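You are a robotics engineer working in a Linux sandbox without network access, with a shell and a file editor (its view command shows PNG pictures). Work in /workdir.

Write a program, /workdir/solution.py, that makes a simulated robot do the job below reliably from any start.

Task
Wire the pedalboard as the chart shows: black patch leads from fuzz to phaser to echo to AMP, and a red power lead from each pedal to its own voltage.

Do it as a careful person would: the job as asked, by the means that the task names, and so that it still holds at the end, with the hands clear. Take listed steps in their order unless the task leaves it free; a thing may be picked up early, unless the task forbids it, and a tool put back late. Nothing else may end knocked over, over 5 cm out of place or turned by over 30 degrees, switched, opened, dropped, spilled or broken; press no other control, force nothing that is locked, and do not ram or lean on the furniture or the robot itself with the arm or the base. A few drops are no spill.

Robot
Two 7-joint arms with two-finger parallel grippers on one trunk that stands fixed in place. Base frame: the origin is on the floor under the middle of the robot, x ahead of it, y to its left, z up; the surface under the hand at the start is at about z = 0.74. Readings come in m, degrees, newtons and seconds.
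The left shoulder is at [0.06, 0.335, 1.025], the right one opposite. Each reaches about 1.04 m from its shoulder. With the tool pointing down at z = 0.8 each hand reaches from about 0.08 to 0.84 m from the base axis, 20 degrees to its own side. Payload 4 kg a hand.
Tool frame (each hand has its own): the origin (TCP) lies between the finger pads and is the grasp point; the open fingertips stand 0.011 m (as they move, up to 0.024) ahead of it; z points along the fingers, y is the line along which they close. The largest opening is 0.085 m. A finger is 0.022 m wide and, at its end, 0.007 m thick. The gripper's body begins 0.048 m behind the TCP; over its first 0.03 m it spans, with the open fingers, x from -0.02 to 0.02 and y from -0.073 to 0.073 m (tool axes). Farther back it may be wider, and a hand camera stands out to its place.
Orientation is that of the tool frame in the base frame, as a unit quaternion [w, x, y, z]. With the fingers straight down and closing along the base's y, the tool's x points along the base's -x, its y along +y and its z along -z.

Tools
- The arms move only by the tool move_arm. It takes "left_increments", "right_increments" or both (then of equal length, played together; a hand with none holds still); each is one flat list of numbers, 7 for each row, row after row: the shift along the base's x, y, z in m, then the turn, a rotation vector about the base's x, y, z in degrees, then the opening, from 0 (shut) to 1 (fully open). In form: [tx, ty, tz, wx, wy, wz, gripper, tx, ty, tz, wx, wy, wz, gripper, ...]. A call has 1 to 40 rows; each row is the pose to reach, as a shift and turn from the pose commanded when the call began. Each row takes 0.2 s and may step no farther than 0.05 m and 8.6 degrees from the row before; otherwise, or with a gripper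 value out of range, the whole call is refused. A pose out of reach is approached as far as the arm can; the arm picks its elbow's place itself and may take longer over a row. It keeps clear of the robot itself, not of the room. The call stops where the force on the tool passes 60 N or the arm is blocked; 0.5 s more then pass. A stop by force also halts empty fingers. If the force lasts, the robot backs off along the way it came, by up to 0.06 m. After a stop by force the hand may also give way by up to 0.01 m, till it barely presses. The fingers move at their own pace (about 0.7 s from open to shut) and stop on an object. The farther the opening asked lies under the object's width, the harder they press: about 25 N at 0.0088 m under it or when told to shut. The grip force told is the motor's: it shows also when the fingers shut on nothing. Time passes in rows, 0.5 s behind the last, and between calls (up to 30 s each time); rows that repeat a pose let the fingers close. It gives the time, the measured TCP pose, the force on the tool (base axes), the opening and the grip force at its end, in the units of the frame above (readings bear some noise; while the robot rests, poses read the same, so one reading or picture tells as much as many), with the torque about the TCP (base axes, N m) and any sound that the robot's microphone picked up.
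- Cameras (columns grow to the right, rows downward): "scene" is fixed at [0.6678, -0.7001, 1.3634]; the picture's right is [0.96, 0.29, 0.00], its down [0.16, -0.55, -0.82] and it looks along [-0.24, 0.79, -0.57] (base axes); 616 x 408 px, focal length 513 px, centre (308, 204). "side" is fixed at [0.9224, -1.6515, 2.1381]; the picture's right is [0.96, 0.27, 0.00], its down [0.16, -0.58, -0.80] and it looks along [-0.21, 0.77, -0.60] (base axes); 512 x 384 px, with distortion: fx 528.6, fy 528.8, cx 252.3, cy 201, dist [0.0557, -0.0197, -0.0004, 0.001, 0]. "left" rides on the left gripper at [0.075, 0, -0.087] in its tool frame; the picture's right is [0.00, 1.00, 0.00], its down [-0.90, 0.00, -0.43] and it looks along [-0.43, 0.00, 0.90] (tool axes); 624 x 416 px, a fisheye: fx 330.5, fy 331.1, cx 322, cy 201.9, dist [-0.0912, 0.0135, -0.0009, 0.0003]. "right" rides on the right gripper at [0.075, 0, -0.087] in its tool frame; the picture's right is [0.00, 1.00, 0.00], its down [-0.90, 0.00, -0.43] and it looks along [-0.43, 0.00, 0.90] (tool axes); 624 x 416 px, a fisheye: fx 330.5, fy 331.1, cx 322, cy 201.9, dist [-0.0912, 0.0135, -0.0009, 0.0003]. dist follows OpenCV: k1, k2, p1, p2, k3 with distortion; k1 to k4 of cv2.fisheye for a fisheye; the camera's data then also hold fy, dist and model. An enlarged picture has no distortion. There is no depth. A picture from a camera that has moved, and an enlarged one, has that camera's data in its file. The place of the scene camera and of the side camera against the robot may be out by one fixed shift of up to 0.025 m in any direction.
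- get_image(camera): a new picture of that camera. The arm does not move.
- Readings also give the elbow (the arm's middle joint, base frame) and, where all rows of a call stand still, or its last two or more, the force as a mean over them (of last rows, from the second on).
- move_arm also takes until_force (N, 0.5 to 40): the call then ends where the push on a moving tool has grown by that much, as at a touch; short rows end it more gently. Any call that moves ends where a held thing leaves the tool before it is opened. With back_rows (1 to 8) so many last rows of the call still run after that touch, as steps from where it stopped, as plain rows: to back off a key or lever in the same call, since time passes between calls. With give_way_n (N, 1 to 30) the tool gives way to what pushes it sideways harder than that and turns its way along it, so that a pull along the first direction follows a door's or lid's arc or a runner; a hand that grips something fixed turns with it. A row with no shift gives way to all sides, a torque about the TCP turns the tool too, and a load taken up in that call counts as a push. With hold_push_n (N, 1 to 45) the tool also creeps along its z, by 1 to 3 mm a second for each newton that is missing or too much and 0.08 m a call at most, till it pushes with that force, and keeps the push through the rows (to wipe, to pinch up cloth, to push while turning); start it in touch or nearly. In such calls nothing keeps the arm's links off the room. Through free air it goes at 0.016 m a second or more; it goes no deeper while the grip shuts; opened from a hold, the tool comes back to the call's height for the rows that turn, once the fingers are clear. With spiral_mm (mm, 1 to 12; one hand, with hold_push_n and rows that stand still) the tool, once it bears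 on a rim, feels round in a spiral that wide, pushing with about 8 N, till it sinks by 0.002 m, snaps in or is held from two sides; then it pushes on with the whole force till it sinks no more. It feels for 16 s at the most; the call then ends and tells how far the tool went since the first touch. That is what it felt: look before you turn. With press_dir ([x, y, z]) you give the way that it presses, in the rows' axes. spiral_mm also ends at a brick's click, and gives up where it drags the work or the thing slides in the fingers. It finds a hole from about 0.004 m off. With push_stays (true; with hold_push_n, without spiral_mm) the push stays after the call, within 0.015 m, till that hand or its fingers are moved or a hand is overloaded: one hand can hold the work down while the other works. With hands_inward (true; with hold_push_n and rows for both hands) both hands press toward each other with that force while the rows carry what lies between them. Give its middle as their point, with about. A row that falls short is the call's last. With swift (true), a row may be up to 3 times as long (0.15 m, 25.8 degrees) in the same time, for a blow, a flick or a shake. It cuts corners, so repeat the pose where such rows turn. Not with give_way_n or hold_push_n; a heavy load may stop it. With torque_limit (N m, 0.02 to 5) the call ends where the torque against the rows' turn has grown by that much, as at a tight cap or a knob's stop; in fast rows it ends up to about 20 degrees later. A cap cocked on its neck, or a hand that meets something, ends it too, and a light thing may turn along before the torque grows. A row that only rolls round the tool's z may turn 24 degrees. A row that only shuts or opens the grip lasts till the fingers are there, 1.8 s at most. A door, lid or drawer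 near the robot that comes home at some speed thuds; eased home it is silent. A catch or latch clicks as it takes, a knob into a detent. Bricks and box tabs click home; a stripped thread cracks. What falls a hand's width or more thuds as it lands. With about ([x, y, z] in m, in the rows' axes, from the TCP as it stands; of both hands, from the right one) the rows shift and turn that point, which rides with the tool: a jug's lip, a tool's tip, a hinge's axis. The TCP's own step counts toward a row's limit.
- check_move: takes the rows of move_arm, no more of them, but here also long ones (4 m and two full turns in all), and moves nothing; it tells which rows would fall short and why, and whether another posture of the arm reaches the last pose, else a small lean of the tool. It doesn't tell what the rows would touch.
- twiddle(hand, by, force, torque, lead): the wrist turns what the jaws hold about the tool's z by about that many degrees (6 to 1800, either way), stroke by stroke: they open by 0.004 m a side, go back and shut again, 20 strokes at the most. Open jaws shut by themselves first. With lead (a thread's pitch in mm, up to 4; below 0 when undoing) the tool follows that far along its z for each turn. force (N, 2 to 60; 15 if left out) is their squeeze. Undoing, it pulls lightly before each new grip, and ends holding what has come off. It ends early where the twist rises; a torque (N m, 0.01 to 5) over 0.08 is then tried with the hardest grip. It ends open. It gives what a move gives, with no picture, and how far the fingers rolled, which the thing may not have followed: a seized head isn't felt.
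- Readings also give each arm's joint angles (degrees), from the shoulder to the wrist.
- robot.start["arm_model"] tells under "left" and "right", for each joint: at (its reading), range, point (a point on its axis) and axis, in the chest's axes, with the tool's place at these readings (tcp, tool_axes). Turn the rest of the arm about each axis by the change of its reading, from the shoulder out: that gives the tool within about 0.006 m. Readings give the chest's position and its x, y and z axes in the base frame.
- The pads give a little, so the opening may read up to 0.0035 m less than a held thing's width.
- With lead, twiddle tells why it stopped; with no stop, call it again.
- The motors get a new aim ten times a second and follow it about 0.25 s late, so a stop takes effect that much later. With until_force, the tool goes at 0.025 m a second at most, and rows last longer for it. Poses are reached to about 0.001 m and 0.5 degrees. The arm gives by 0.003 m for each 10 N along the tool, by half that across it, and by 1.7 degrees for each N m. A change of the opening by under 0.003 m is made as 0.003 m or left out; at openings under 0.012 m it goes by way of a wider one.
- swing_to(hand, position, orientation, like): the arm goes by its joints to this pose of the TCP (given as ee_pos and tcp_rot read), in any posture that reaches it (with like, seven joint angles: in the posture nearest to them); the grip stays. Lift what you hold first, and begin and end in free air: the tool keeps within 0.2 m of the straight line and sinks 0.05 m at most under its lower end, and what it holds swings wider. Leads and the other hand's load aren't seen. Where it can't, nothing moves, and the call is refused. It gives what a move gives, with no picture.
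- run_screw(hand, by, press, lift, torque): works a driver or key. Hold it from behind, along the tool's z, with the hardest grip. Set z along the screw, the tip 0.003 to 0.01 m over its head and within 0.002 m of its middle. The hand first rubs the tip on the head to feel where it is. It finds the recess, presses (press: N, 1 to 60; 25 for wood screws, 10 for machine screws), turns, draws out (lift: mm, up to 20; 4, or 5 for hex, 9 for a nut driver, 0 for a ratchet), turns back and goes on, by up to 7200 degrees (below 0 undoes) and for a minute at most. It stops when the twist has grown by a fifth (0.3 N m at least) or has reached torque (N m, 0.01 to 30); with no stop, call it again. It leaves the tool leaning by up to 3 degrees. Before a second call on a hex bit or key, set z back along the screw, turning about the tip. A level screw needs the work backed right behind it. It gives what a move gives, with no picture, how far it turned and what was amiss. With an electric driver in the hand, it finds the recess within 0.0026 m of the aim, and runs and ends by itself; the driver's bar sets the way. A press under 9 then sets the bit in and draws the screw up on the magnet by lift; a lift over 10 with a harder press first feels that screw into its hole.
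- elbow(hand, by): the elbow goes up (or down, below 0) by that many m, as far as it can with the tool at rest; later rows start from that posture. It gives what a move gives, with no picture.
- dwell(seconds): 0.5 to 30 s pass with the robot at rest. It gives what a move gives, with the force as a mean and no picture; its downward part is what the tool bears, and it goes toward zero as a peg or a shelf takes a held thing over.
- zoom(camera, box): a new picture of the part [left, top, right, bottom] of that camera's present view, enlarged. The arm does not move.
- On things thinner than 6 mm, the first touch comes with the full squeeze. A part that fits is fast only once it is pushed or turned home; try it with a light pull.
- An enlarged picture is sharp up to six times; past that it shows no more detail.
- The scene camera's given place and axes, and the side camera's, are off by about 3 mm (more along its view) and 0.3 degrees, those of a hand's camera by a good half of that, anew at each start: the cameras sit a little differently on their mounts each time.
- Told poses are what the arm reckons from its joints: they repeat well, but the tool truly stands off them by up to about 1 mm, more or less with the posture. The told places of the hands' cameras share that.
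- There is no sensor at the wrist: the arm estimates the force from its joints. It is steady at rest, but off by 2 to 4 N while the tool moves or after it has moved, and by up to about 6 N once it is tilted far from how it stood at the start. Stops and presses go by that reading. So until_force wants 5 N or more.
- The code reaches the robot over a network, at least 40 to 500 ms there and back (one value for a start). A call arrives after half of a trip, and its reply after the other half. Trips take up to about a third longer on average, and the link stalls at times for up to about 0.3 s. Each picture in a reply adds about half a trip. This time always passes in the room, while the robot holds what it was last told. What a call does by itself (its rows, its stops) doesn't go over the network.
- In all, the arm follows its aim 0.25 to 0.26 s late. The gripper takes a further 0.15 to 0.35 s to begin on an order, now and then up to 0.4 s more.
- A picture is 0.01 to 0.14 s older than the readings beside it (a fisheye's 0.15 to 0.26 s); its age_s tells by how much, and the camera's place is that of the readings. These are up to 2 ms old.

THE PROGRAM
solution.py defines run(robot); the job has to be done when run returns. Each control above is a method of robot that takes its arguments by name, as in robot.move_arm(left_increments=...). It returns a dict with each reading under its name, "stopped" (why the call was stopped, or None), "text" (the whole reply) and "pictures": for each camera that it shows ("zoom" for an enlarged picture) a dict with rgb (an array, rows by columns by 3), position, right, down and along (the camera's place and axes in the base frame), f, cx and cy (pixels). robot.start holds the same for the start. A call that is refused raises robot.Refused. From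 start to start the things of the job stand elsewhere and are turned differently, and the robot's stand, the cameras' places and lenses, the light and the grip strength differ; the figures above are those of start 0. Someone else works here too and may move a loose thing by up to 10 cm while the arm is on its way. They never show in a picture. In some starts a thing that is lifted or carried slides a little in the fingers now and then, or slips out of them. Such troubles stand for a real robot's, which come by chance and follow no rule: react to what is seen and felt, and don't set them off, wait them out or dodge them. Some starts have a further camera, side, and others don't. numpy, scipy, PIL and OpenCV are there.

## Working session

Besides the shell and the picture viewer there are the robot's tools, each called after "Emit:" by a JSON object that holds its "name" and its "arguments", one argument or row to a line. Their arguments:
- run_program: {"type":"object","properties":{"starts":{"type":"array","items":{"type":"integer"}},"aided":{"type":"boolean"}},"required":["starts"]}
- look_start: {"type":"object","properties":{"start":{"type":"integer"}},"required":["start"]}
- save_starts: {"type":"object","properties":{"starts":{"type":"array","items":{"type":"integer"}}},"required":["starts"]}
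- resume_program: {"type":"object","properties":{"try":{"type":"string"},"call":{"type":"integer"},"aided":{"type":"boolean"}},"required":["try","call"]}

Start 0 reads:
clock: 0.0
left_ee_pos: [0.4343, 0.1505, 1.0673]
left_tcp_rot: [0.0, 0.0, 1.0, 0.0]
left_force: [0.0, 0.0, 0.0]
left_wrist_torque: [0.0, 0.0, 0.0]
left_finger_gap: 0.0851
left_grasp_force: 0.1
left_joint angles: [0.8, 17.7, -34.0, 84.7, 9.9, 80.7, 144.9]
left_elbow: [0.184, 0.335, 1.4269]
right_ee_pos: [0.5003, -0.2099, 1.0301]
right_tcp_rot: [0.0, -0.001, 1.0, 0.0]
right_force: [0.0, 0.0, 0.0]
right_wrist_torque: [0.0, 0.0, 0.0]
right_finger_gap: 0.0851
right_grasp_force: 0.1
right_joint angles: [-16.8, 29.8, -52.4, 81.8, 23.5, 79.8, 144.1]
right_elbow: [0.253, -0.3971, 1.3931]
chest position: [-0.0, -0.0001, 1.0248]
chest axes: [[1.0, 0.0, 0.0], [0.0, 1.0, 0.0], [0.0, 0.0, 1.0]]
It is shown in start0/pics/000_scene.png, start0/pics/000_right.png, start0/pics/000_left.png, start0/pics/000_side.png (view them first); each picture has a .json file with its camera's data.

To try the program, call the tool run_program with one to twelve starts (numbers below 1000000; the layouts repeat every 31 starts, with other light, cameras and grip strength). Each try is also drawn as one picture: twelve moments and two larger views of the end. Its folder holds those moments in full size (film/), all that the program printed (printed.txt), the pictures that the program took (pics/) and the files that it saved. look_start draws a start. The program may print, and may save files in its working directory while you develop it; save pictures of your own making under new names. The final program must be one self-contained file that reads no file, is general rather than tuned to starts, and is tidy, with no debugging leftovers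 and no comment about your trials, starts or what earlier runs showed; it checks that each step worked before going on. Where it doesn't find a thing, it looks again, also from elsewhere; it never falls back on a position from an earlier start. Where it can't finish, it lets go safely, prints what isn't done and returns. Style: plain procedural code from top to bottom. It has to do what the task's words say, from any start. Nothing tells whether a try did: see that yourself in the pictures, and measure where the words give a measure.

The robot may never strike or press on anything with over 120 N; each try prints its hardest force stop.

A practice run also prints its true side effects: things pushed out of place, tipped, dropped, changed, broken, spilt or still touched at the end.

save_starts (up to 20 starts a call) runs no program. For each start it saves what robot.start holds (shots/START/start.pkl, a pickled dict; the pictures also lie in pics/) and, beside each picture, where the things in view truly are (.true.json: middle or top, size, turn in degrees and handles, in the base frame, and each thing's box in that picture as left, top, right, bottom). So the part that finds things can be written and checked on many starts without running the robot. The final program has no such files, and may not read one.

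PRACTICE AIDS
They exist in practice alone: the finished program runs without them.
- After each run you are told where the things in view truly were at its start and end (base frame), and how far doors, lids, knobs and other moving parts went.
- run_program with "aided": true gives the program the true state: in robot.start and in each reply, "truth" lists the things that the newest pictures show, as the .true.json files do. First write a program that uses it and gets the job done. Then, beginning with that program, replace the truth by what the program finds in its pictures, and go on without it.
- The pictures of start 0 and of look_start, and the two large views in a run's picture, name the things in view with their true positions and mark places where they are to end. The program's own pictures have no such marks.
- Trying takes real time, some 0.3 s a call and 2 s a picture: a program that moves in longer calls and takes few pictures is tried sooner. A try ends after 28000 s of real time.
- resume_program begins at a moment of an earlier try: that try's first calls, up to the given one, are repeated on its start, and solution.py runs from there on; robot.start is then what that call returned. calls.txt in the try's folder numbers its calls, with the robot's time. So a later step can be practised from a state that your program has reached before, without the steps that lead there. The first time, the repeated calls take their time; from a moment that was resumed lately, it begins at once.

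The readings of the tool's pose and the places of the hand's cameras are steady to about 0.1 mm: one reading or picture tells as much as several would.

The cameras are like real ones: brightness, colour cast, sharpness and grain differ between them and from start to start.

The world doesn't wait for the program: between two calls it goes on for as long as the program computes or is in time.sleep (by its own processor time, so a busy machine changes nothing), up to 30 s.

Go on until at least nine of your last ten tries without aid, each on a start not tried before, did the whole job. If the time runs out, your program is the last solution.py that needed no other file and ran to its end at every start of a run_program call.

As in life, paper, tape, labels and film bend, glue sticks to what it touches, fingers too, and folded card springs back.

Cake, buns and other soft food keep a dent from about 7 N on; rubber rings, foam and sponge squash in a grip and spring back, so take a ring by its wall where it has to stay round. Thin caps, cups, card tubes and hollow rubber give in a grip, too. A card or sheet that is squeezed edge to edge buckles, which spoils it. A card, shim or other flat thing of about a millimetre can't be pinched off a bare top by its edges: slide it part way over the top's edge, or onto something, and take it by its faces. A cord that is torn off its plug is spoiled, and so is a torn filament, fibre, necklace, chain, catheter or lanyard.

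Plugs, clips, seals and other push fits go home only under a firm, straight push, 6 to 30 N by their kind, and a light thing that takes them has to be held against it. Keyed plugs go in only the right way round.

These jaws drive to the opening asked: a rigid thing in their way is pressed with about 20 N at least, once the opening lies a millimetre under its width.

```bash
cd /workdir; ls -laR . | head -50; for f in start0/pics/*.json; do echo $f; cat $f; echo; done; nproc; free -g; python3 -V; python3 -c "import cv2, scipy, numpy; print(cv2.__version__, scipy.__version__, numpy.__version__)"
```

```text
.:
total 16
drwxr-xr-x  4 agent agent 4096 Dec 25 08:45 .
drwxr-xr-x 22 root  root  4096 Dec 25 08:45 ..
drwxr-xr-x  2 agent agent 4096 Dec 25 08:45 pics
drwxr-xr-x  3 agent agent 4096 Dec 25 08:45 start0

./pics:
total 8
drwxr-xr-x 2 agent agent 4096 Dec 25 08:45 .
drwxr-xr-x 4 agent agent 4096 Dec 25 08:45 ..

./start0:
total 12
drwxr-xr-x 3 agent agent 4096 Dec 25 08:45 .
drwxr-xr-x 4 agent agent 4096 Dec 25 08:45 ..
drwxr-xr-x 2 agent agent 4096 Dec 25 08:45 pics

./start0/pics:
total 1488
drwxr-xr-x 2 agent agent   4096 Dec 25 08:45 .
drwxr-xr-x 3 agent agent   4096 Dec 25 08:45 ..
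-rw-r--r-- 1 agent agent    274 Jan  1  1970 000_left.json
-rw-r--r-- 1 agent agent 404654 Jan  1  1970 000_left.png
-rw-r--r-- 1 agent agent    272 Jan  1  1970 000_right.json
-rw-r--r-- 1 agent agent 418701 Jan  1  1970 000_right.png
-rw-r--r-- 1 agent agent    197 Jan  1  1970 000_scene.json
-rw-r--r-- 1 agent agent 397006 Jan  1  1970 000_scene.png
-rw-r--r-- 1 agent agent    275 Jan  1  1970 000_side.json
-rw-r--r-- 1 agent agent 272323 Jan  1  1970 000_side.png
start0/pics/000_left.json
{"position": [0.3587, 0.1508, 1.1547], "right": [0.0007, 1.0, -0.0005], "down": [0.9027, -0.0005, 0.4304], "along": [0.4304, -0.0007, -0.9027], "f": 330.5, "cx": 322.0, "cy": 201.9, "fy": 331.1, "dist": [-0.0912, 0.0135, -0.0009, 0.0003], "model": "fisheye", "age_s": 0.232}
start0/pics/000_right.json
{"position": [0.4265, -0.2107, 1.1174], "right": [-0.001, 1.0, -0.0003], "down": [0.9029, 0.001, 0.4299], "along": [0.4299, 0.0001, -0.9029], "f": 330.5, "cx": 322.0, "cy": 201.9, "fy": 331.1, "dist": [-0.0912, 0.0135, -0.0009, 0.0003], "model": "fisheye", "age_s": 0.243}
start0/pics/000_scene.json
{"position": [0.6678, -0.7001, 1.3634], "right": [0.9574, 0.2886, 0.0], "down": [0.1647, -0.5464, -0.8211], "along": [-0.237, 0.7862, -0.5707], "f": 513.0, "cx": 308.0, "cy": 204.0, "age_s": 0.072}
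start0/pics/000_side.json
{"position": [0.9224, -1.6515, 2.1381], "right": [0.9642, 0.2652, 0.0], "down": [0.1586, -0.5766, -0.8015], "along": [-0.2125, 0.7728, -0.598], "f": 528.6, "cx": 252.3, "cy": 201.0, "fy": 528.8, "dist": [0.0557, -0.0197, -0.0004, 0.001, 0], "model": "radial", "age_s": 0.046}
2
               total        used        free      shared  buff/cache   available
Mem:               3           0           3           0           0           3
Swap:              0           0           0
Python 3.13.15
4.12.0 1.16.1 2.3.5
```

View /workdir/start0/pics/000_scene.png

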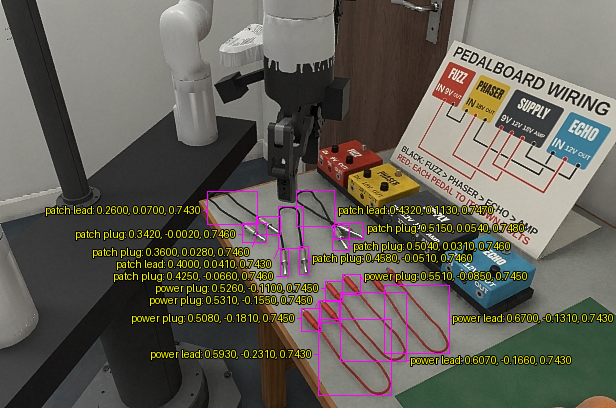

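View /workdir/start0/pics/000_right.png

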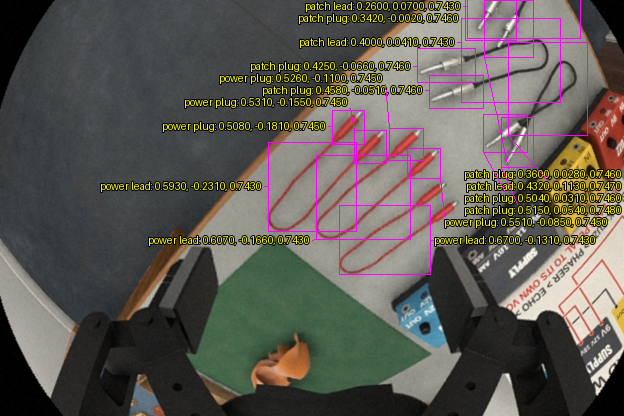

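View /workdir/start0/pics/000_left.png

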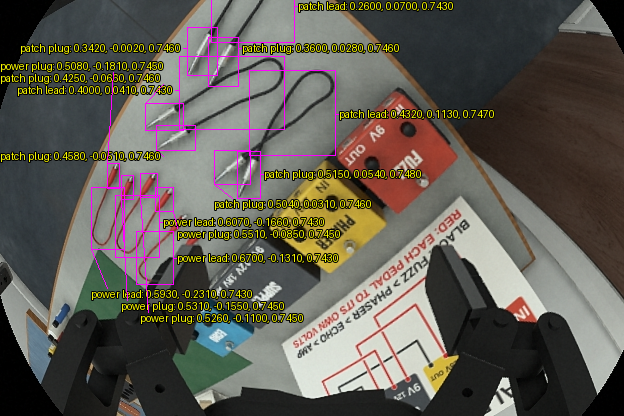

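View /workdir/start0/pics/000_side.png

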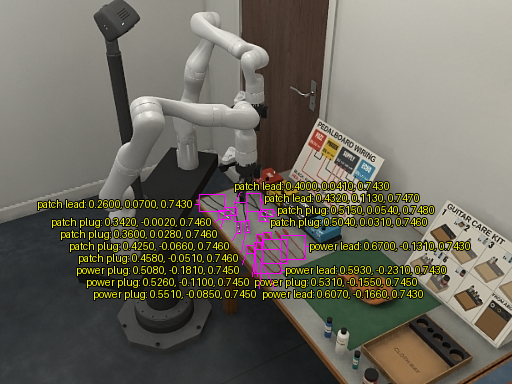

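Emit:
{"name": "save_starts", "arguments": {
  "starts": [0,1,2,3,4,5,6,7,8,9,10,11,12,13,14,15]
}}

```text
shots/0: start.pkl, pics/000_scene.true.json, pics/000_right.true.json, pics/000_left.true.json, pics/000_side.true.json
shots/1: start.pkl, pics/000_scene.true.json, pics/000_right.true.json, pics/000_left.true.json, pics/000_side.true.json
shots/2: start.pkl, pics/000_scene.true.json, pics/000_right.true.json, pics/000_left.true.json, pics/000_side.true.json
shots/3: start.pkl, pics/000_scene.true.json, pics/000_right.true.json, pics/000_left.true.json, pics/000_side.true.json
shots/4: start.pkl, pics/000_scene.true.json, pics/000_right.true.json, pics/000_left.true.json, pics/000_side.true.json
shots/5: start.pkl, pics/000_scene.true.json, pics/000_right.true.json, pics/000_left.true.json, pics/000_side.true.json
shots/6: start.pkl, pics/000_scene.true.json, pics/000_right.true.json, pics/000_left.true.json, pics/000_side.true.json
shots/7: start.pkl, pics/000_scene.true.json, pics/000_right.true.json, pics/000_left.true.json, pics/000_side.true.json
shots/8: start.pkl, pics/000_scene.true.json, pics/000_right.true.json, pics/000_left.true.json, pics/000_side.true.json
shots/9: start.pkl, pics/000_scene.true.json, pics/000_right.true.json, pics/000_left.true.json, pics/000_side.true.json
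shots/10: start.pkl, pics/000_scene.true.json, pics/000_right.true.json, pics/000_left.true.json, pics/000_side.true.json
shots/11: start.pkl, pics/000_scene.true.json, pics/000_right.true.json, pics/000_left.true.json, pics/000_side.true.json
shots/12: start.pkl, pics/000_scene.true.json, pics/000_right.true.json, pics/000_left.true.json, pics/000_side.true.json
shots/13: start.pkl, pics/000_scene.true.json, pics/000_right.true.json, pics/000_left.true.json, pics/000_side.true.json
shots/14: start.pkl, pics/000_scene.true.json, pics/000_right.true.json, pics/000_left.true.json, pics/000_side.true.json
shots/15: start.pkl, pics/000_scene.true.json, pics/000_right.true.json, pics/000_left.true.json, pics/000_side.true.json
```

```bash
cd /workdir; ls shots/0/pics; cat shots/0/pics/000_scene.true.json; echo; python3 -c "
import pickle
s=pickle.load(open('shots/0/start.pkl','rb'))
for k,v in s.items():
    if k=='pictures':
        for c,p in v.items(): print(c,{a:(b if a!='rgb' else b.shape) for a,b in p.items()})
    else: print(k,':',v)
"
python3 -c "
from PIL import Image
import numpy as np
for name,rng in (('a',range(0,8)),('b',range(8,16))):
    ims=[np.array(Image.open(f'shots/{i}/pics/000_scene.png').convert('RGB')) for i in rng]
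    print([i.shape for i in ims])
    H=max(i.shape[0] for i in ims);W=max(i.shape[1] for i in ims)
    o=np.zeros((H*3,W*3,3),np.uint8)
    for k,i in enumerate(ims): o[k//3*H:k//3*H+i.shape[0],k%3*W:k%3*W+i.shape[1]]=i
    Image.fromarray(o).save(f'/tmp/m_{name}.png')
"
```

```text
000_left.json
000_left.png
000_left.true.json
000_right.json
000_right.png
000_right.true.json
000_scene.json
000_scene.png
000_scene.true.json
000_side.json
000_side.png
000_side.true.json
{"time_s": 0.0, "things": [{"name": "patch lead", "centre": [0.26, 0.07, 0.743], "corners": [[0.2, 0.09, 0.742], [0.314, 0.015, 0.746], [0.332, 0.045, 0.746], [0.215, 0.114, 0.742]], "top_z": 0.746, "box": [207, 191, 257, 224]}, {"name": "patch plug", "centre": [0.342, -0.002, 0.746], "size": [0.013, 0.013, 0.07], "yaw": -122.0, "tilt": 90, "foot_top_z": [0.74, 0.753], "box": [242, 223, 266, 242]}, {"name": "patch plug", "centre": [0.36, 0.028, 0.746], "size": [0.013, 0.013, 0.07], "yaw": 59.0, "tilt": 90, "foot_top_z": [0.74, 0.753], "box": [256, 216, 280, 234]}, {"name": "patch lead", "centre": [0.4, 0.041, 0.743], "corners": [[0.413, -0.035, 0.746], [0.444, -0.02, 0.746], [0.388, 0.103, 0.742], [0.362, 0.091, 0.742]], "top_z": 0.746, "box": [278, 206, 303, 248]}, {"name": "patch plug", "centre": [0.425, -0.066, 0.746], "size": [0.013, 0.013, 0.07], "yaw": -157.0, "tilt": 90, "foot_top_z": [0.74, 0.753], "box": [280, 248, 288, 276]}, {"name": "patch plug", "centre": [0.458, -0.051, 0.746], "size": [0.013, 0.013, 0.07], "yaw": -157.0, "tilt": 90, "foot_top_z": [0.74, 0.753], "box": [299, 246, 308, 274]}, {"name": "patch lead", "centre": [0.432, 0.113, 0.747], "corners": [[0.484, 0.057, 0.747], [0.486, 0.069, 0.746], [0.397, 0.166, 0.748], [0.38, 0.15, 0.743]], "top_z": 0.752, "box": [296, 190, 334, 226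]}, {"name": "patch plug", "centre": [0.504, 0.031, 0.746], "size": [0.013, 0.013, 0.07], "yaw": -136.0, "tilt": 88, "foot_top_z": [0.738, 0.755], "box": [332, 225, 349, 250]}, {"name": "patch plug", "centre": [0.515, 0.054, 0.748], "size": [0.013, 0.013, 0.07], "yaw": -134.0, "tilt": 94, "foot_top_z": [0.738, 0.758], "box": [334, 223, 363, 239]}, {"name": "power lead", "centre": [0.593, -0.231, 0.743], "corners": [[0.525, -0.196, 0.745], [0.632, -0.281, 0.742], [0.647, -0.262, 0.742], [0.548, -0.17, 0.745]], "top_z": 0.746, "box": [318, 319, 391, 395]}, {"name": "power plug", "centre": [0.508, -0.181, 0.745], "size": [0.011, 0.011, 0.05], "yaw": 49.0, "tilt": 90, "foot_top_z": [0.74, 0.751], "box": [301, 308, 321, 331]}, {"name": "power plug", "centre": [0.531, -0.155, 0.745], "size": [0.011, 0.011, 0.05], "yaw": 49.0, "tilt": 90, "foot_top_z": [0.74, 0.751], "box": [319, 300, 339, 322]}, {"name": "power lead", "centre": [0.607, -0.166, 0.743], "corners": [[0.542, -0.126, 0.745], [0.642, -0.218, 0.742], [0.659, -0.197, 0.742], [0.567, -0.101, 0.745]], "top_z": 0.746, "box": [340, 292, 406, 361]}, {"name": "power plug", "centre": [0.526, -0.11, 0.745], "size": [0.011, 0.011, 0.05], "yaw": 45.0, "tilt": 90, "foot_top_z": [0.74, 0.751], "box": [325, 281, 342, 301]}, {"name": "power plug", "centre": [0.551, -0.085, 0.745], "size": [0.011, 0.011, 0.05], "yaw": 45.0, "tilt": 90, "foot_top_z": [0.74, 0.751], "box": [342, 274, 360, 294]}, {"name": "power lead", "centre": [0.67, -0.131, 0.743], "corners": [[0.701, -0.185, 0.742], [0.719, -0.169, 0.742], [0.634, -0.063, 0.745], [0.608, -0.086, 0.745]], "top_z": 0.746, "box": [384, 285, 449, 353]}]}
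stopped : None
text : clock: 0.0
left_ee_pos: [0.4343, 0.1505, 1.0673]
left_tcp_rot: [0.0, 0.0, 1.0, 0.0]
left_force: [0.0, 0.0, 0.0]
left_wrist_torque: [0.0, 0.0, 0.0]
left_finger_gap: 0.0851
left_grasp_force: 0.1
left_joint angles: [0.8, 17.7, -34.0, 84.7, 9.9, 80.7, 144.9]
left_elbow: [0.184, 0.335, 1.4269]
right_ee_pos: [0.5003, -0.2099, 1.0301]
right_tcp_rot: [0.0, -0.001, 1.0, 0.0]
right_force: [0.0, 0.0, 0.0]
right_wrist_torque: [0.0, 0.0, 0.0]
right_finger_gap: 0.0851
right_grasp_force: 0.1
right_joint angles: [-16.8, 29.8, -52.4, 81.8, 23.5, 79.8, 144.1]
right_elbow: [0.253, -0.3971, 1.3931]
chest position: [-0.0, -0.0001, 1.0248]
chest axes: [[1.0, 0.0, 0.0], [0.0, 1.0, 0.0], [0.0, 0.0, 1.0]]
clock : 0.0
left_ee_pos : [0.4343, 0.1505, 1.0673]
left_tcp_rot : [0.0, 0.0, 1.0, 0.0]
left_force : [0.0, 0.0, 0.0]
left_wrist_torque : [0.0, 0.0, 0.0]
left_finger_gap : 0.0851
left_grasp_force : 0.1
left_joint angles : [0.8, 17.7, -34.0, 84.7, 9.9, 80.7, 144.9]
left_elbow : [0.184, 0.335, 1.4269]
right_ee_pos : [0.5003, -0.2099, 1.0301]
right_tcp_rot : [0.0, -0.001, 1.0, 0.0]
right_force : [0.0, 0.0, 0.0]
right_wrist_torque : [0.0, 0.0, 0.0]
right_finger_gap : 0.0851
right_grasp_force : 0.1
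right_joint angles : [-16.8, 29.8, -52.4, 81.8, 23.5, 79.8, 144.1]
right_elbow : [0.253, -0.3971, 1.3931]
chest position : [-0.0, -0.0001, 1.0248]
chest axes : [[1.0, 0.0, 0.0], [0.0, 1.0, 0.0], [0.0, 0.0, 1.0]]
scene {'position': array([ 0.6678, -0.7001,  1.3634]), 'right': array([0.9574, 0.2886, 0.    ]), 'down': array([ 0.1647, -0.5464, -0.8211]), 'along': array([-0.237 ,  0.7862, -0.5707]), 'f': 513.0, 'cx': 308.0, 'cy': 204.0, 'age_s': 0.072, 'rgb': (408, 616, 3)}
right {'position': array([ 0.4265, -0.2107,  1.1174]), 'right': array([-1.e-03,  1.e+00, -3.e-04]), 'down': array([0.9029, 0.001 , 0.4299]), 'along': array([ 4.299e-01,  1.000e-04, -9.029e-01]), 'f': 330.5, 'cx': 322.0, 'cy': 201.9, 'fy': 331.1, 'dist': array([-0.0912,  0.0135, -0.0009,  0.0003]), 'model': 'fisheye', 'age_s': 0.243, 'rgb': (416, 624, 3)}
left {'position': array([0.3587, 0.1508, 1.1547]), 'right': array([ 7.e-04,  1.e+00, -5.e-04]), 'down': array([ 9.027e-01, -5.000e-04,  4.304e-01]), 'along': array([ 4.304e-01, -7.000e-04, -9.027e-01]), 'f': 330.5, 'cx': 322.0, 'cy': 201.9, 'fy': 331.1, 'dist': array([-0.0912,  0.0135, -0.0009,  0.0003]), 'model': 'fisheye', 'age_s': 0.232, 'rgb': (416, 624, 3)}
side {'position': array([ 0.9224, -1.6515,  2.1381]), 'right': array([0.9642, 0.2652, 0.    ]), 'down': array([ 0.1586, -0.5766, -0.8015]), 'along': array([-0.2125,  0.7728, -0.598 ]), 'f': 528.6, 'cx': 252.3, 'cy': 201.0, 'fy': 528.8, 'dist': array([ 0.0557, -0.0197, -0.0004,  0.001 ,  0.    ]), 'model': 'radial', 'age_s': 0.046, 'rgb': (384, 512, 3)}
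arm_model : {'left': {'at': [0.81, 17.66, -33.98, 84.69, 9.89, 80.66, 144.89], 'range': [[-175.0, 175.0], [-126.0, 126.0], [-175.0, 175.0], [2.0, 145.0], [-175.0, 175.0], [-117.0, 117.0], [-175.0, 175.0]], 'point': [[0.06, 0.33, -0.1284], [0.0601, 0.3354, 0.0], [0.124, 0.3408, 0.2005], [0.1843, 0.3347, 0.402], [0.3491, 0.2111, 0.3692], [0.4344, 0.1508, 0.352], [0.4343, 0.1506, 0.1846]], 'axis': [[0.0, 0.0, -1.0], [0.0141, 0.9999, 0.0], [0.3034, -0.0043, 0.9529], [0.5442, 0.8217, -0.1696], [0.8069, -0.5679, -0.1624], [0.5755, 0.8178, -0.0002], [-0.0001, -0.0001, -1.0]], 'slides': [False, False, False, False, False, False, False], 'tcp': [0.4343, 0.1506, 0.0425], 'tool_axes': [[-1.0, 0.0005, 0.0001], [0.0005, 1.0, -0.0001], [-0.0001, -0.0001, -1.0]]}, 'right': {'at': [-16.84, 29.75, -52.37, 81.84, 23.52, 79.85, 144.13], 'range': [[-175.0, 175.0], [-126.0, 126.0], [-175.0, 175.0], [2.0, 145.0], [-175.0, 175.0], [-117.0, 117.0], [-175.0, 175.0]], 'point': [[0.06, -0.33, -0.1284], [0.0584, -0.3351, 0.0], [0.1565, -0.3715, 0.1826], [0.2534, -0.3968, 0.3678], [0.4164, -0.2713, 0.3335], [0.5007, -0.21, 0.3148], [0.5005, -0.2098, 0.1473]], 'axis': [[0.0, 0.0, 1.0], [0.2898, 0.9571, 0.0], [-0.475, 0.1438, -0.8682], [-0.4811, 0.7836, 0.393], [-0.7968, -0.5778, 0.1767], [-0.5871, 0.8096, 0.0002], [0.0004, 0.0001, 1.0]], 'slides': [False, False, False, False, False, False, False], 'tcp': [0.5004, -0.2099, 0.0053], 'tool_axes': [[-1.0, -0.0013, 0.0004], [-0.0013, 1.0, -0.0001], [-0.0004, -0.0001, -1.0]]}}
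[(408, 616, 3), (408, 616, 3), (408, 616, 3), (408, 616, 3), (408, 616, 3), (408, 616, 3), (408, 616, 3), (408, 616, 3)]
[(408, 616, 3), (408, 616, 3), (408, 616, 3), (408, 616, 3), (408, 616, 3), (408, 616, 3), (408, 616, 3), (408, 616, 3)]
```

View /tmp/m_a.png

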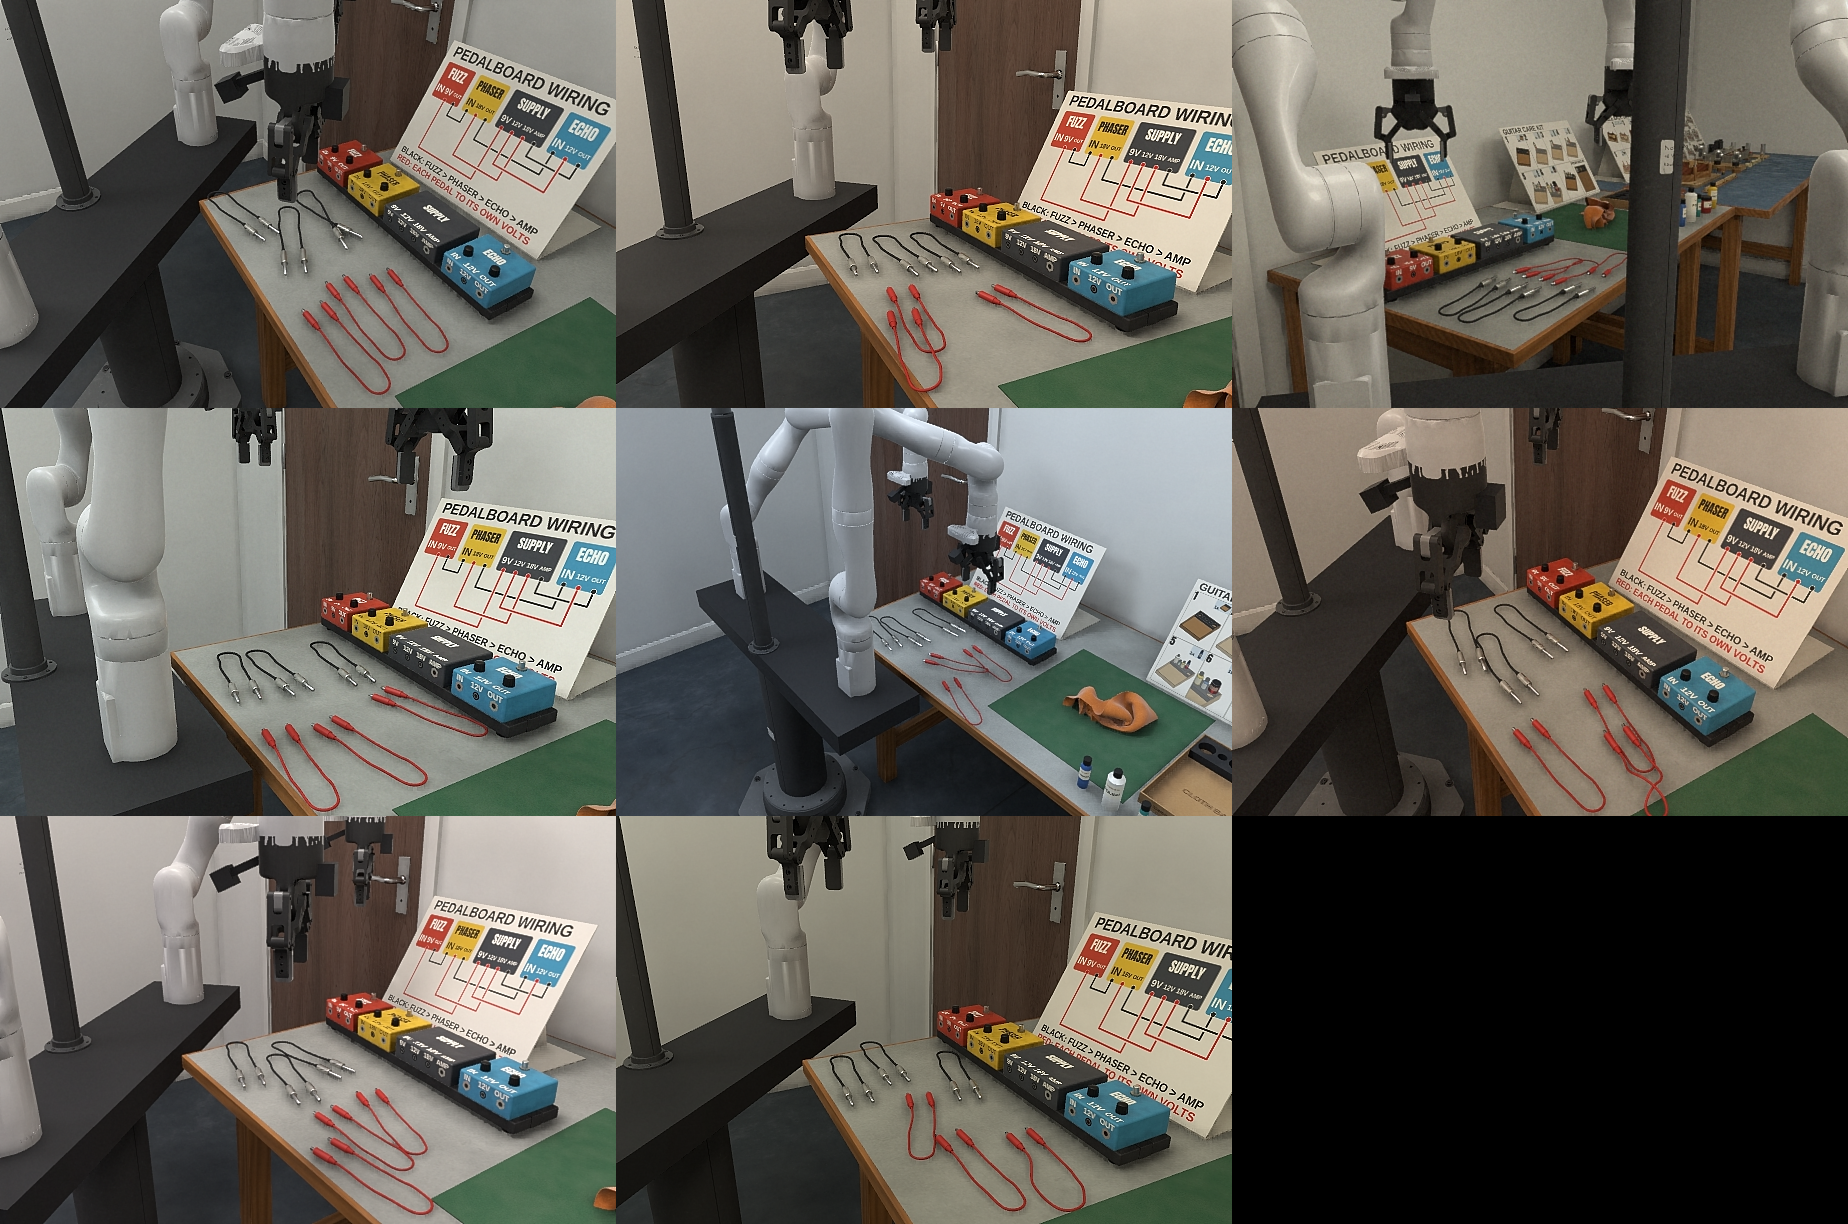

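View /tmp/m_b.png

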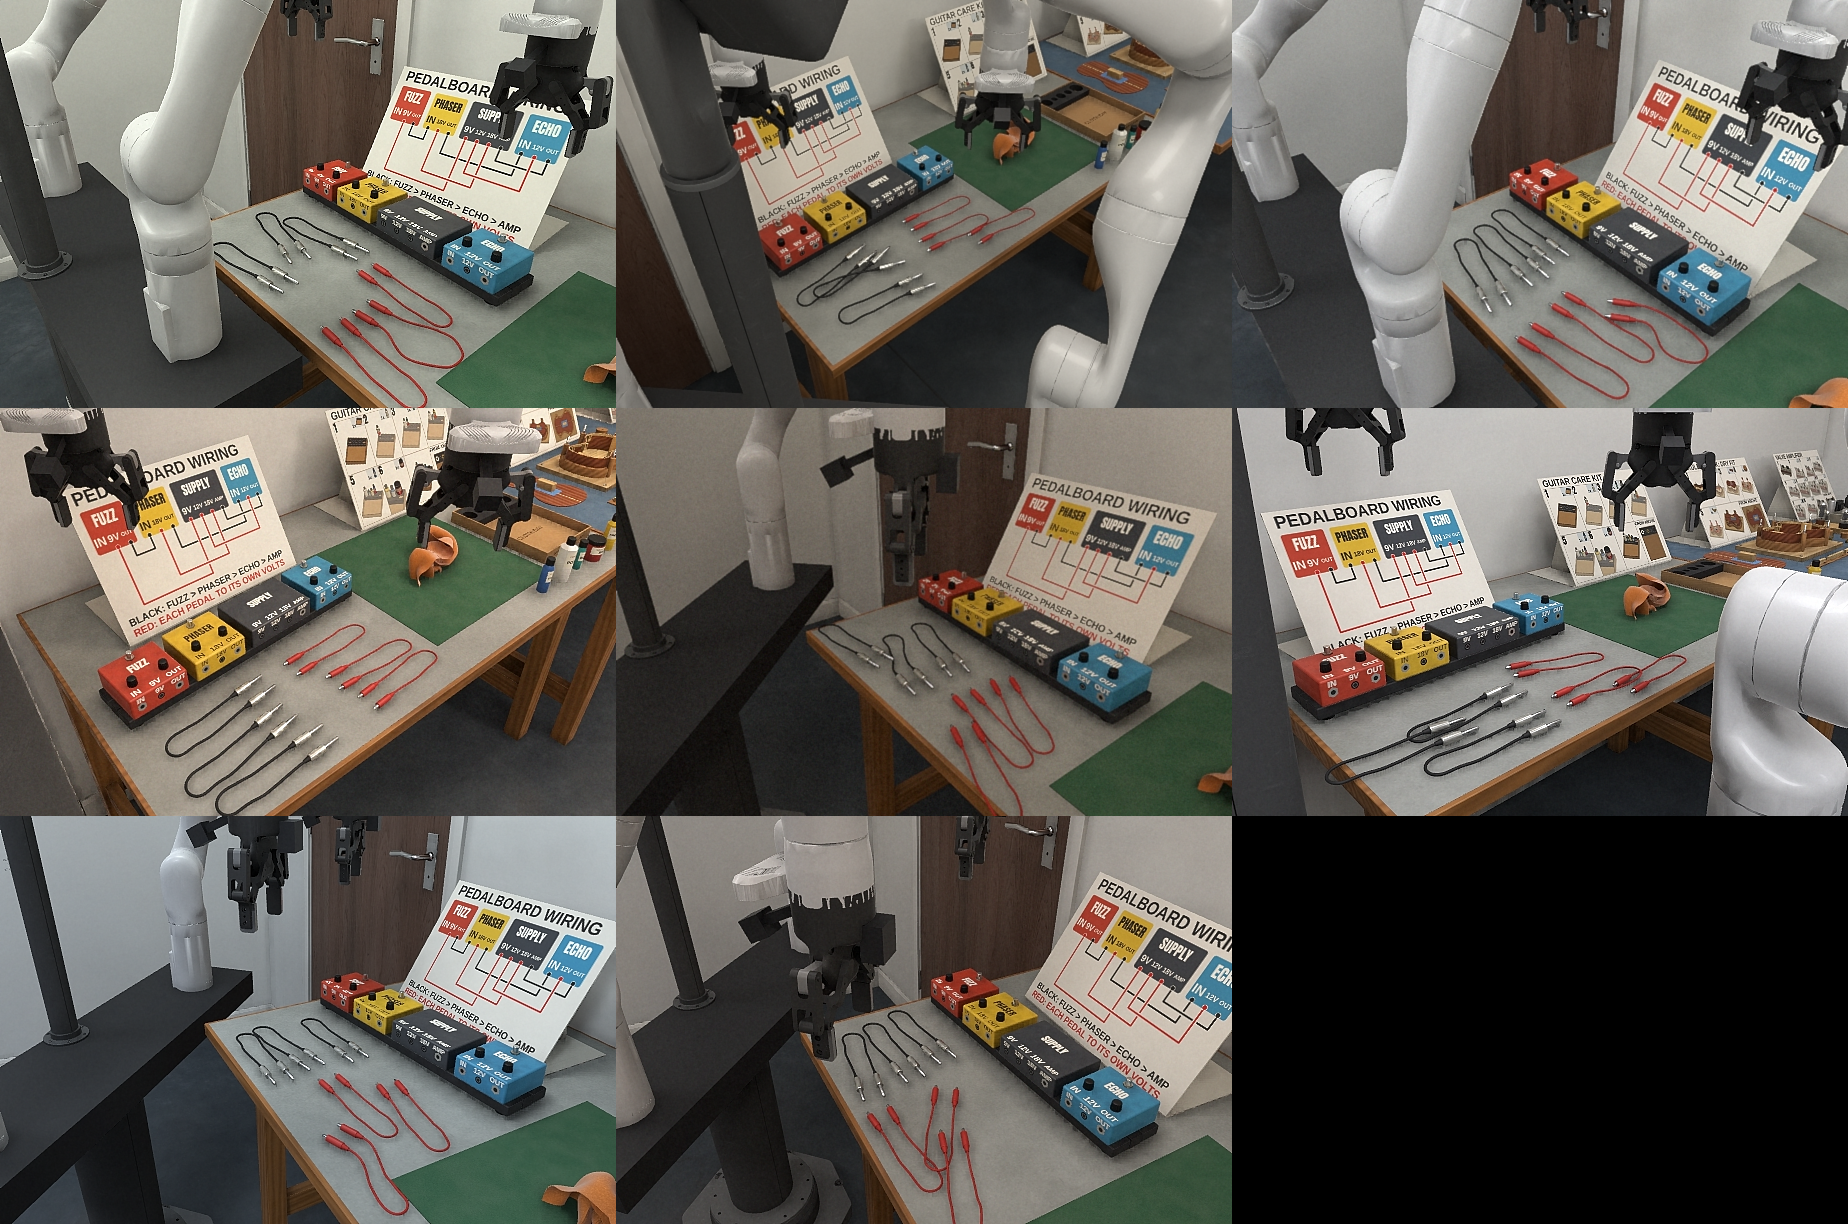

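```bash
cd /workdir; python3 -c "
import json,glob,pickle
for i in range(16):
    th={}
    for f in glob.glob(f'shots/{i}/pics/*.true.json'):
        for t in json.load(open(f))['things']:
            th[(t['name'],tuple(t['centre']))]=t
    s=pickle.load(open(f'shots/{i}/start.pkl','rb'))
    print(i,list(s['pictures']),s['left_ee_pos'],s['left_tcp_rot'],s['right_ee_pos'],s['right_tcp_rot'],s['chest position'])
    if i<3:
      for k,t in sorted(th.items()):
        print('   ',{a:b for a,b in t.items() if a!='box'})
    else: print('   ',sorted(set(k[0] for k in th)),len(th))
"
python3 -c "
from PIL import Image
a=Image.open('shots/11/pics/000_scene.png').crop((60,20,380,340)).resize((1280,1280),Image.LANCZOS);a.save('/tmp/a.png')
"
```

```text
0 ['scene', 'right', 'left', 'side'] [0.4343, 0.1505, 1.0673] [0.0, 0.0, 1.0, 0.0] [0.5003, -0.2099, 1.0301] [0.0, -0.001, 1.0, 0.0] [-0.0, -0.0001, 1.0248]
    {'name': 'patch lead', 'centre': [0.26, 0.07, 0.743], 'corners': [[0.2, 0.09, 0.742], [0.314, 0.015, 0.746], [0.332, 0.045, 0.746], [0.215, 0.114, 0.742]], 'top_z': 0.746}
    {'name': 'patch lead', 'centre': [0.4, 0.041, 0.743], 'corners': [[0.413, -0.035, 0.746], [0.444, -0.02, 0.746], [0.388, 0.103, 0.742], [0.362, 0.091, 0.742]], 'top_z': 0.746}
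    {'name': 'patch lead', 'centre': [0.432, 0.113, 0.747], 'corners': [[0.484, 0.057, 0.747], [0.486, 0.069, 0.746], [0.397, 0.166, 0.748], [0.38, 0.15, 0.743]], 'top_z': 0.752}
    {'name': 'patch plug', 'centre': [0.342, -0.002, 0.746], 'size': [0.013, 0.013, 0.07], 'yaw': -122.0, 'tilt': 90, 'foot_top_z': [0.74, 0.753]}
    {'name': 'patch plug', 'centre': [0.36, 0.028, 0.746], 'size': [0.013, 0.013, 0.07], 'yaw': 59.0, 'tilt': 90, 'foot_top_z': [0.74, 0.753]}
    {'name': 'patch plug', 'centre': [0.425, -0.066, 0.746], 'size': [0.013, 0.013, 0.07], 'yaw': -157.0, 'tilt': 90, 'foot_top_z': [0.74, 0.753]}
    {'name': 'patch plug', 'centre': [0.458, -0.051, 0.746], 'size': [0.013, 0.013, 0.07], 'yaw': -157.0, 'tilt': 90, 'foot_top_z': [0.74, 0.753]}
    {'name': 'patch plug', 'centre': [0.504, 0.031, 0.746], 'size': [0.013, 0.013, 0.07], 'yaw': -136.0, 'tilt': 88, 'foot_top_z': [0.738, 0.755]}
    {'name': 'patch plug', 'centre': [0.515, 0.054, 0.748], 'size': [0.013, 0.013, 0.07], 'yaw': -134.0, 'tilt': 94, 'foot_top_z': [0.738, 0.758]}
    {'name': 'power lead', 'centre': [0.593, -0.231, 0.743], 'corners': [[0.525, -0.196, 0.745], [0.632, -0.281, 0.742], [0.647, -0.262, 0.742], [0.548, -0.17, 0.745]], 'top_z': 0.746}
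    {'name': 'power lead', 'centre': [0.607, -0.166, 0.743], 'corners': [[0.542, -0.126, 0.745], [0.642, -0.218, 0.742], [0.659, -0.197, 0.742], [0.567, -0.101, 0.745]], 'top_z': 0.746}
    {'name': 'power lead', 'centre': [0.67, -0.131, 0.743], 'corners': [[0.701, -0.185, 0.742], [0.719, -0.169, 0.742], [0.634, -0.063, 0.745], [0.608, -0.086, 0.745]], 'top_z': 0.746}
    {'name': 'power plug', 'centre': [0.508, -0.181, 0.745], 'size': [0.011, 0.011, 0.05], 'yaw': 49.0, 'tilt': 90, 'foot_top_z': [0.74, 0.751]}
    {'name': 'power plug', 'centre': [0.526, -0.11, 0.745], 'size': [0.011, 0.011, 0.05], 'yaw': 45.0, 'tilt': 90, 'foot_top_z': [0.74, 0.751]}
    {'name': 'power plug', 'centre': [0.531, -0.155, 0.745], 'size': [0.011, 0.011, 0.05], 'yaw': 49.0, 'tilt': 90, 'foot_top_z': [0.74, 0.751]}
    {'name': 'power plug', 'centre': [0.551, -0.085, 0.745], 'size': [0.011, 0.011, 0.05], 'yaw': 45.0, 'tilt': 90, 'foot_top_z': [0.74, 0.751]}
1 ['scene', 'right', 'left', 'side'] [0.4363, 0.1451, 1.1028] [0.0, 0.0, 1.0, 0.0] [0.4069, -0.2135, 1.0902] [0.0, 0.0, 1.0, 0.0] [-0.0002, 0.0, 1.0249]
    {'name': 'patch lead', 'centre': [0.303, 0.052, 0.743], 'corners': [[0.334, -0.018, 0.746], [0.362, 0.003, 0.746], [0.278, 0.11, 0.742], [0.255, 0.093, 0.742]], 'top_z': 0.746}
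    {'name': 'patch lead', 'centre': [0.377, 0.07, 0.743], 'corners': [[0.323, 0.102, 0.742], [0.419, 0.007, 0.746], [0.443, 0.033, 0.746], [0.341, 0.122, 0.742]], 'top_z': 0.746}
    {'name': 'patch lead', 'centre': [0.439, 0.109, 0.743], 'corners': [[0.385, 0.141, 0.742], [0.48, 0.045, 0.746], [0.505, 0.07, 0.746], [0.404, 0.162, 0.742]], 'top_z': 0.746}
    {'name': 'patch plug', 'centre': [0.354, -0.044, 0.746], 'size': [0.013, 0.013, 0.07], 'yaw': -143.0, 'tilt': 90, 'foot_top_z': [0.74, 0.753]}
    {'name': 'patch plug', 'centre': [0.382, -0.023, 0.746], 'size': [0.013, 0.013, 0.07], 'yaw': -143.0, 'tilt': 90, 'foot_top_z': [0.74, 0.753]}
    {'name': 'patch plug', 'centre': [0.444, -0.016, 0.746], 'size': [0.013, 0.013, 0.07], 'yaw': -133.0, 'tilt': 90, 'foot_top_z': [0.74, 0.753]}
    {'name': 'patch plug', 'centre': [0.467, 0.01, 0.746], 'size': [0.013, 0.013, 0.07], 'yaw': -133.0, 'tilt': 90, 'foot_top_z': [0.74, 0.753]}
    {'name': 'patch plug', 'centre': [0.504, 0.022, 0.746], 'size': [0.013, 0.013, 0.07], 'yaw': -134.0, 'tilt': 90, 'foot_top_z': [0.74, 0.753]}
    {'name': 'patch plug', 'centre': [0.528, 0.048, 0.746], 'size': [0.013, 0.013, 0.07], 'yaw': -134.0, 'tilt': 90, 'foot_top_z': [0.74, 0.753]}
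    {'name': 'power lead', 'centre': [0.528, -0.182, 0.743], 'corners': [[0.554, -0.239, 0.742], [0.573, -0.224, 0.742], [0.497, -0.112, 0.745], [0.469, -0.133, 0.745]], 'top_z': 0.746}
    {'name': 'power lead', 'centre': [0.552, -0.257, 0.744], 'corners': [[0.573, -0.316, 0.742], [0.594, -0.303, 0.745], [0.527, -0.185, 0.745], [0.497, -0.203, 0.745]], 'top_z': 0.747}
    {'name': 'power lead', 'centre': [0.687, -0.107, 0.743], 'corners': [[0.614, -0.086, 0.745], [0.735, -0.147, 0.742], [0.746, -0.126, 0.742], [0.631, -0.055, 0.745]], 'top_z': 0.746}
    {'name': 'power plug', 'centre': [0.455, -0.115, 0.745], 'size': [0.011, 0.011, 0.05], 'yaw': 36.0, 'tilt': 90, 'foot_top_z': [0.74, 0.751]}
    {'name': 'power plug', 'centre': [0.483, -0.094, 0.745], 'size': [0.011, 0.011, 0.05], 'yaw': 36.0, 'tilt': 90, 'foot_top_z': [0.74, 0.751]}
    {'name': 'power plug', 'centre': [0.485, -0.184, 0.745], 'size': [0.011, 0.011, 0.05], 'yaw': -149.0, 'tilt': 90, 'foot_top_z': [0.739, 0.752]}
    {'name': 'power plug', 'centre': [0.516, -0.166, 0.745], 'size': [0.011, 0.011, 0.05], 'yaw': -148.0, 'tilt': 90, 'foot_top_z': [0.739, 0.752]}
2 ['scene', 'right', 'left', 'side'] [0.4832, 0.2503, 1.0221] [0.002, -0.001, 1.0, -0.001] [0.5191, -0.1602, 1.0373] [0.0, -0.001, 1.0, 0.0] [-0.0001, -0.0002, 1.0247]
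    {'name': 'patch lead', 'centre': [0.383, 0.031, 0.743], 'corners': [[0.414, -0.039, 0.746], [0.442, -0.018, 0.746], [0.357, 0.088, 0.742], [0.335, 0.071, 0.742]], 'top_z': 0.746}
    {'name': 'patch lead', 'centre': [0.398, 0.133, 0.743], 'corners': [[0.434, 0.065, 0.746], [0.46, 0.089, 0.746], [0.367, 0.188, 0.742], [0.347, 0.169, 0.742]], 'top_z': 0.746}
    {'name': 'patch lead', 'centre': [0.44, 0.172, 0.743], 'corners': [[0.383, 0.2, 0.742], [0.486, 0.112, 0.746], [0.508, 0.139, 0.746], [0.401, 0.222, 0.742]], 'top_z': 0.746}
    {'name': 'patch plug', 'centre': [0.434, -0.065, 0.746], 'size': [0.013, 0.013, 0.07], 'yaw': -143.0, 'tilt': 90, 'foot_top_z': [0.74, 0.753]}
    {'name': 'patch plug', 'centre': [0.456, 0.041, 0.746], 'size': [0.013, 0.013, 0.07], 'yaw': -139.0, 'tilt': 90, 'foot_top_z': [0.74, 0.753]}
    {'name': 'patch plug', 'centre': [0.462, -0.044, 0.746], 'size': [0.013, 0.013, 0.07], 'yaw': -143.0, 'tilt': 90, 'foot_top_z': [0.74, 0.753]}
    {'name': 'patch plug', 'centre': [0.482, 0.064, 0.746], 'size': [0.013, 0.013, 0.07], 'yaw': -139.0, 'tilt': 90, 'foot_top_z': [0.74, 0.753]}
    {'name': 'patch plug', 'centre': [0.512, 0.091, 0.746], 'size': [0.013, 0.013, 0.07], 'yaw': -129.0, 'tilt': 90, 'foot_top_z': [0.74, 0.753]}
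    {'name': 'patch plug', 'centre': [0.534, 0.118, 0.746], 'size': [0.013, 0.013, 0.07], 'yaw': -129.0, 'tilt': 90, 'foot_top_z': [0.74, 0.753]}
    {'name': 'power lead', 'centre': [0.582, -0.092, 0.743], 'corners': [[0.519, -0.047, 0.745], [0.608, -0.143, 0.742], [0.633, -0.12, 0.745], [0.548, -0.026, 0.745]], 'top_z': 0.746}
    {'name': 'power lead', 'centre': [0.62, -0.055, 0.743], 'corners': [[0.638, -0.115, 0.742], [0.659, -0.104, 0.742], [0.6, 0.018, 0.745], [0.57, 0.002, 0.745]], 'top_z': 0.746}
    {'name': 'power lead', 'centre': [0.623, -0.187, 0.743], 'corners': [[0.554, -0.155, 0.745], [0.664, -0.235, 0.742], [0.679, -0.216, 0.742], [0.575, -0.128, 0.745]], 'top_z': 0.746}
    {'name': 'power plug', 'centre': [0.506, -0.029, 0.745], 'size': [0.011, 0.011, 0.05], 'yaw': 36.0, 'tilt': 90, 'foot_top_z': [0.74, 0.751]}
    {'name': 'power plug', 'centre': [0.534, -0.008, 0.745], 'size': [0.011, 0.011, 0.05], 'yaw': -142.0, 'tilt': 90, 'foot_top_z': [0.74, 0.751]}
    {'name': 'power plug', 'centre': [0.536, -0.141, 0.745], 'size': [0.011, 0.011, 0.05], 'yaw': 52.0, 'tilt': 90, 'foot_top_z': [0.74, 0.751]}
    {'name': 'power plug', 'centre': [0.558, -0.114, 0.745], 'size': [0.011, 0.011, 0.05], 'yaw': -128.0, 'tilt': 90, 'foot_top_z': [0.74, 0.751]}
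3 ['scene', 'right', 'left', 'side'] [0.3747, -0.0348, 1.0949] [0.0, -0.001, 1.0, 0.0] [0.378, -0.5167, 1.095] [0.0, -0.001, 1.0, 0.0] [0.0001, -0.0, 1.0248]
    ['patch lead', 'patch plug', 'power lead', 'power plug'] 16
4 ['scene', 'right', 'left', 'side'] [0.4509, -0.0908, 1.0337] [0.0, 0.0, 1.0, 0.0] [0.3419, -0.4798, 1.0198] [0.0, -0.001, 1.0, 0.0] [0.0001, 0.0001, 1.0246]
    ['patch lead', 'patch plug', 'power lead', 'power plug'] 16
5 ['scene', 'right', 'left', 'side'] [0.4419, 0.1264, 1.0693] [-0.001, 0.0, 1.0, 0.0] [0.4477, -0.3088, 1.0491] [0.001, 0.0, 1.0, 0.0] [0.0001, 0.0, 1.0248]
    ['patch lead', 'patch plug', 'power lead', 'power plug'] 16
6 ['scene', 'right', 'left', 'side'] [0.5145, 0.1758, 1.031] [0.001, 0.0, 1.0, -0.001] [0.4697, -0.2755, 1.0113] [0.001, 0.003, 1.0, 0.0] [0.0, 0.0, 1.0247]
    ['patch lead', 'patch plug', 'power lead', 'power plug'] 16
7 ['scene', 'right', 'left', 'side'] [0.498, 0.2177, 1.0339] [0.0, 0.0, 1.0, 0.0] [0.4329, -0.1545, 1.1163] [0.0, 0.0, 1.0, 0.0] [0.0001, 0.0001, 1.0248]
    ['patch lead', 'patch plug', 'power lead', 'power plug'] 16
8 ['scene', 'right', 'left', 'side'] [0.5432, -0.0002, 1.0877] [0.0, 0.0, 1.0, 0.0] [0.4839, -0.5745, 1.0175] [0.002, 0.001, 1.0, 0.0] [-0.0001, 0.0001, 1.0246]
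    ['patch lead', 'patch plug', 'power lead', 'power plug'] 16
9 ['scene', 'right', 'left', 'side'] [0.4277, 0.169, 1.1025] [0.0, 0.0, 1.0, 0.0] [0.4873, -0.2404, 1.0747] [0.0, 0.001, 1.0, 0.001] [0.0001, -0.0001, 1.0246]
    ['patch lead', 'patch plug', 'power lead', 'power plug'] 16
10 ['scene', 'right', 'left', 'side'] [0.5412, -0.0494, 1.0844] [0.0, 0.0, 1.0, 0.0] [0.5072, -0.5421, 1.0512] [0.0, -0.001, 1.0, -0.001] [-0.0001, 0.0001, 1.0249]
    ['patch lead', 'patch plug', 'power lead', 'power plug'] 16
11 ['scene', 'right', 'left', 'side'] [0.4901, 0.2349, 1.0697] [0.001, 0.0, 1.0, -0.001] [0.4852, -0.245, 1.0652] [0.001, 0.0, 1.0, 0.0] [0.0001, -0.0, 1.0247]
    ['patch lead', 'patch plug', 'power lead', 'power plug'] 16
12 ['scene', 'right', 'left', 'side'] [0.4189, 0.1879, 1.0833] [-0.001, 0.001, 1.0, 0.001] [0.5034, -0.2054, 1.0366] [0.0, 0.0, 1.0, 0.0] [0.0001, -0.0, 1.025]
    ['patch lead', 'patch plug', 'power lead', 'power plug'] 16
13 ['scene', 'right', 'left', 'side'] [0.4447, 0.1143, 1.1031] [0.0, 0.0, 1.0, 0.0] [0.459, -0.2922, 1.0304] [0.0, 0.001, 1.0, 0.0] [0.0001, 0.0, 1.0246]
    ['patch lead', 'patch plug', 'power lead', 'power plug'] 16
14 ['scene', 'right', 'left', 'side'] [0.4735, 0.267, 1.0533] [-0.001, -0.002, 1.0, 0.001] [0.445, -0.1153, 1.0678] [0.0, 0.0, 1.0, 0.0] [-0.0, 0.0001, 1.0247]
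    ['patch lead', 'patch plug', 'power lead', 'power plug'] 16
15 ['scene', 'right', 'left', 'side'] [0.5387, 0.0707, 1.0773] [0.0, 0.0, 1.0, 0.0] [0.517, -0.3972, 1.0459] [0.0, 0.0, 1.0, 0.001] [0.0, -0.0001, 1.0248]
    ['patch lead', 'patch plug', 'power lead', 'power plug'] 16
```

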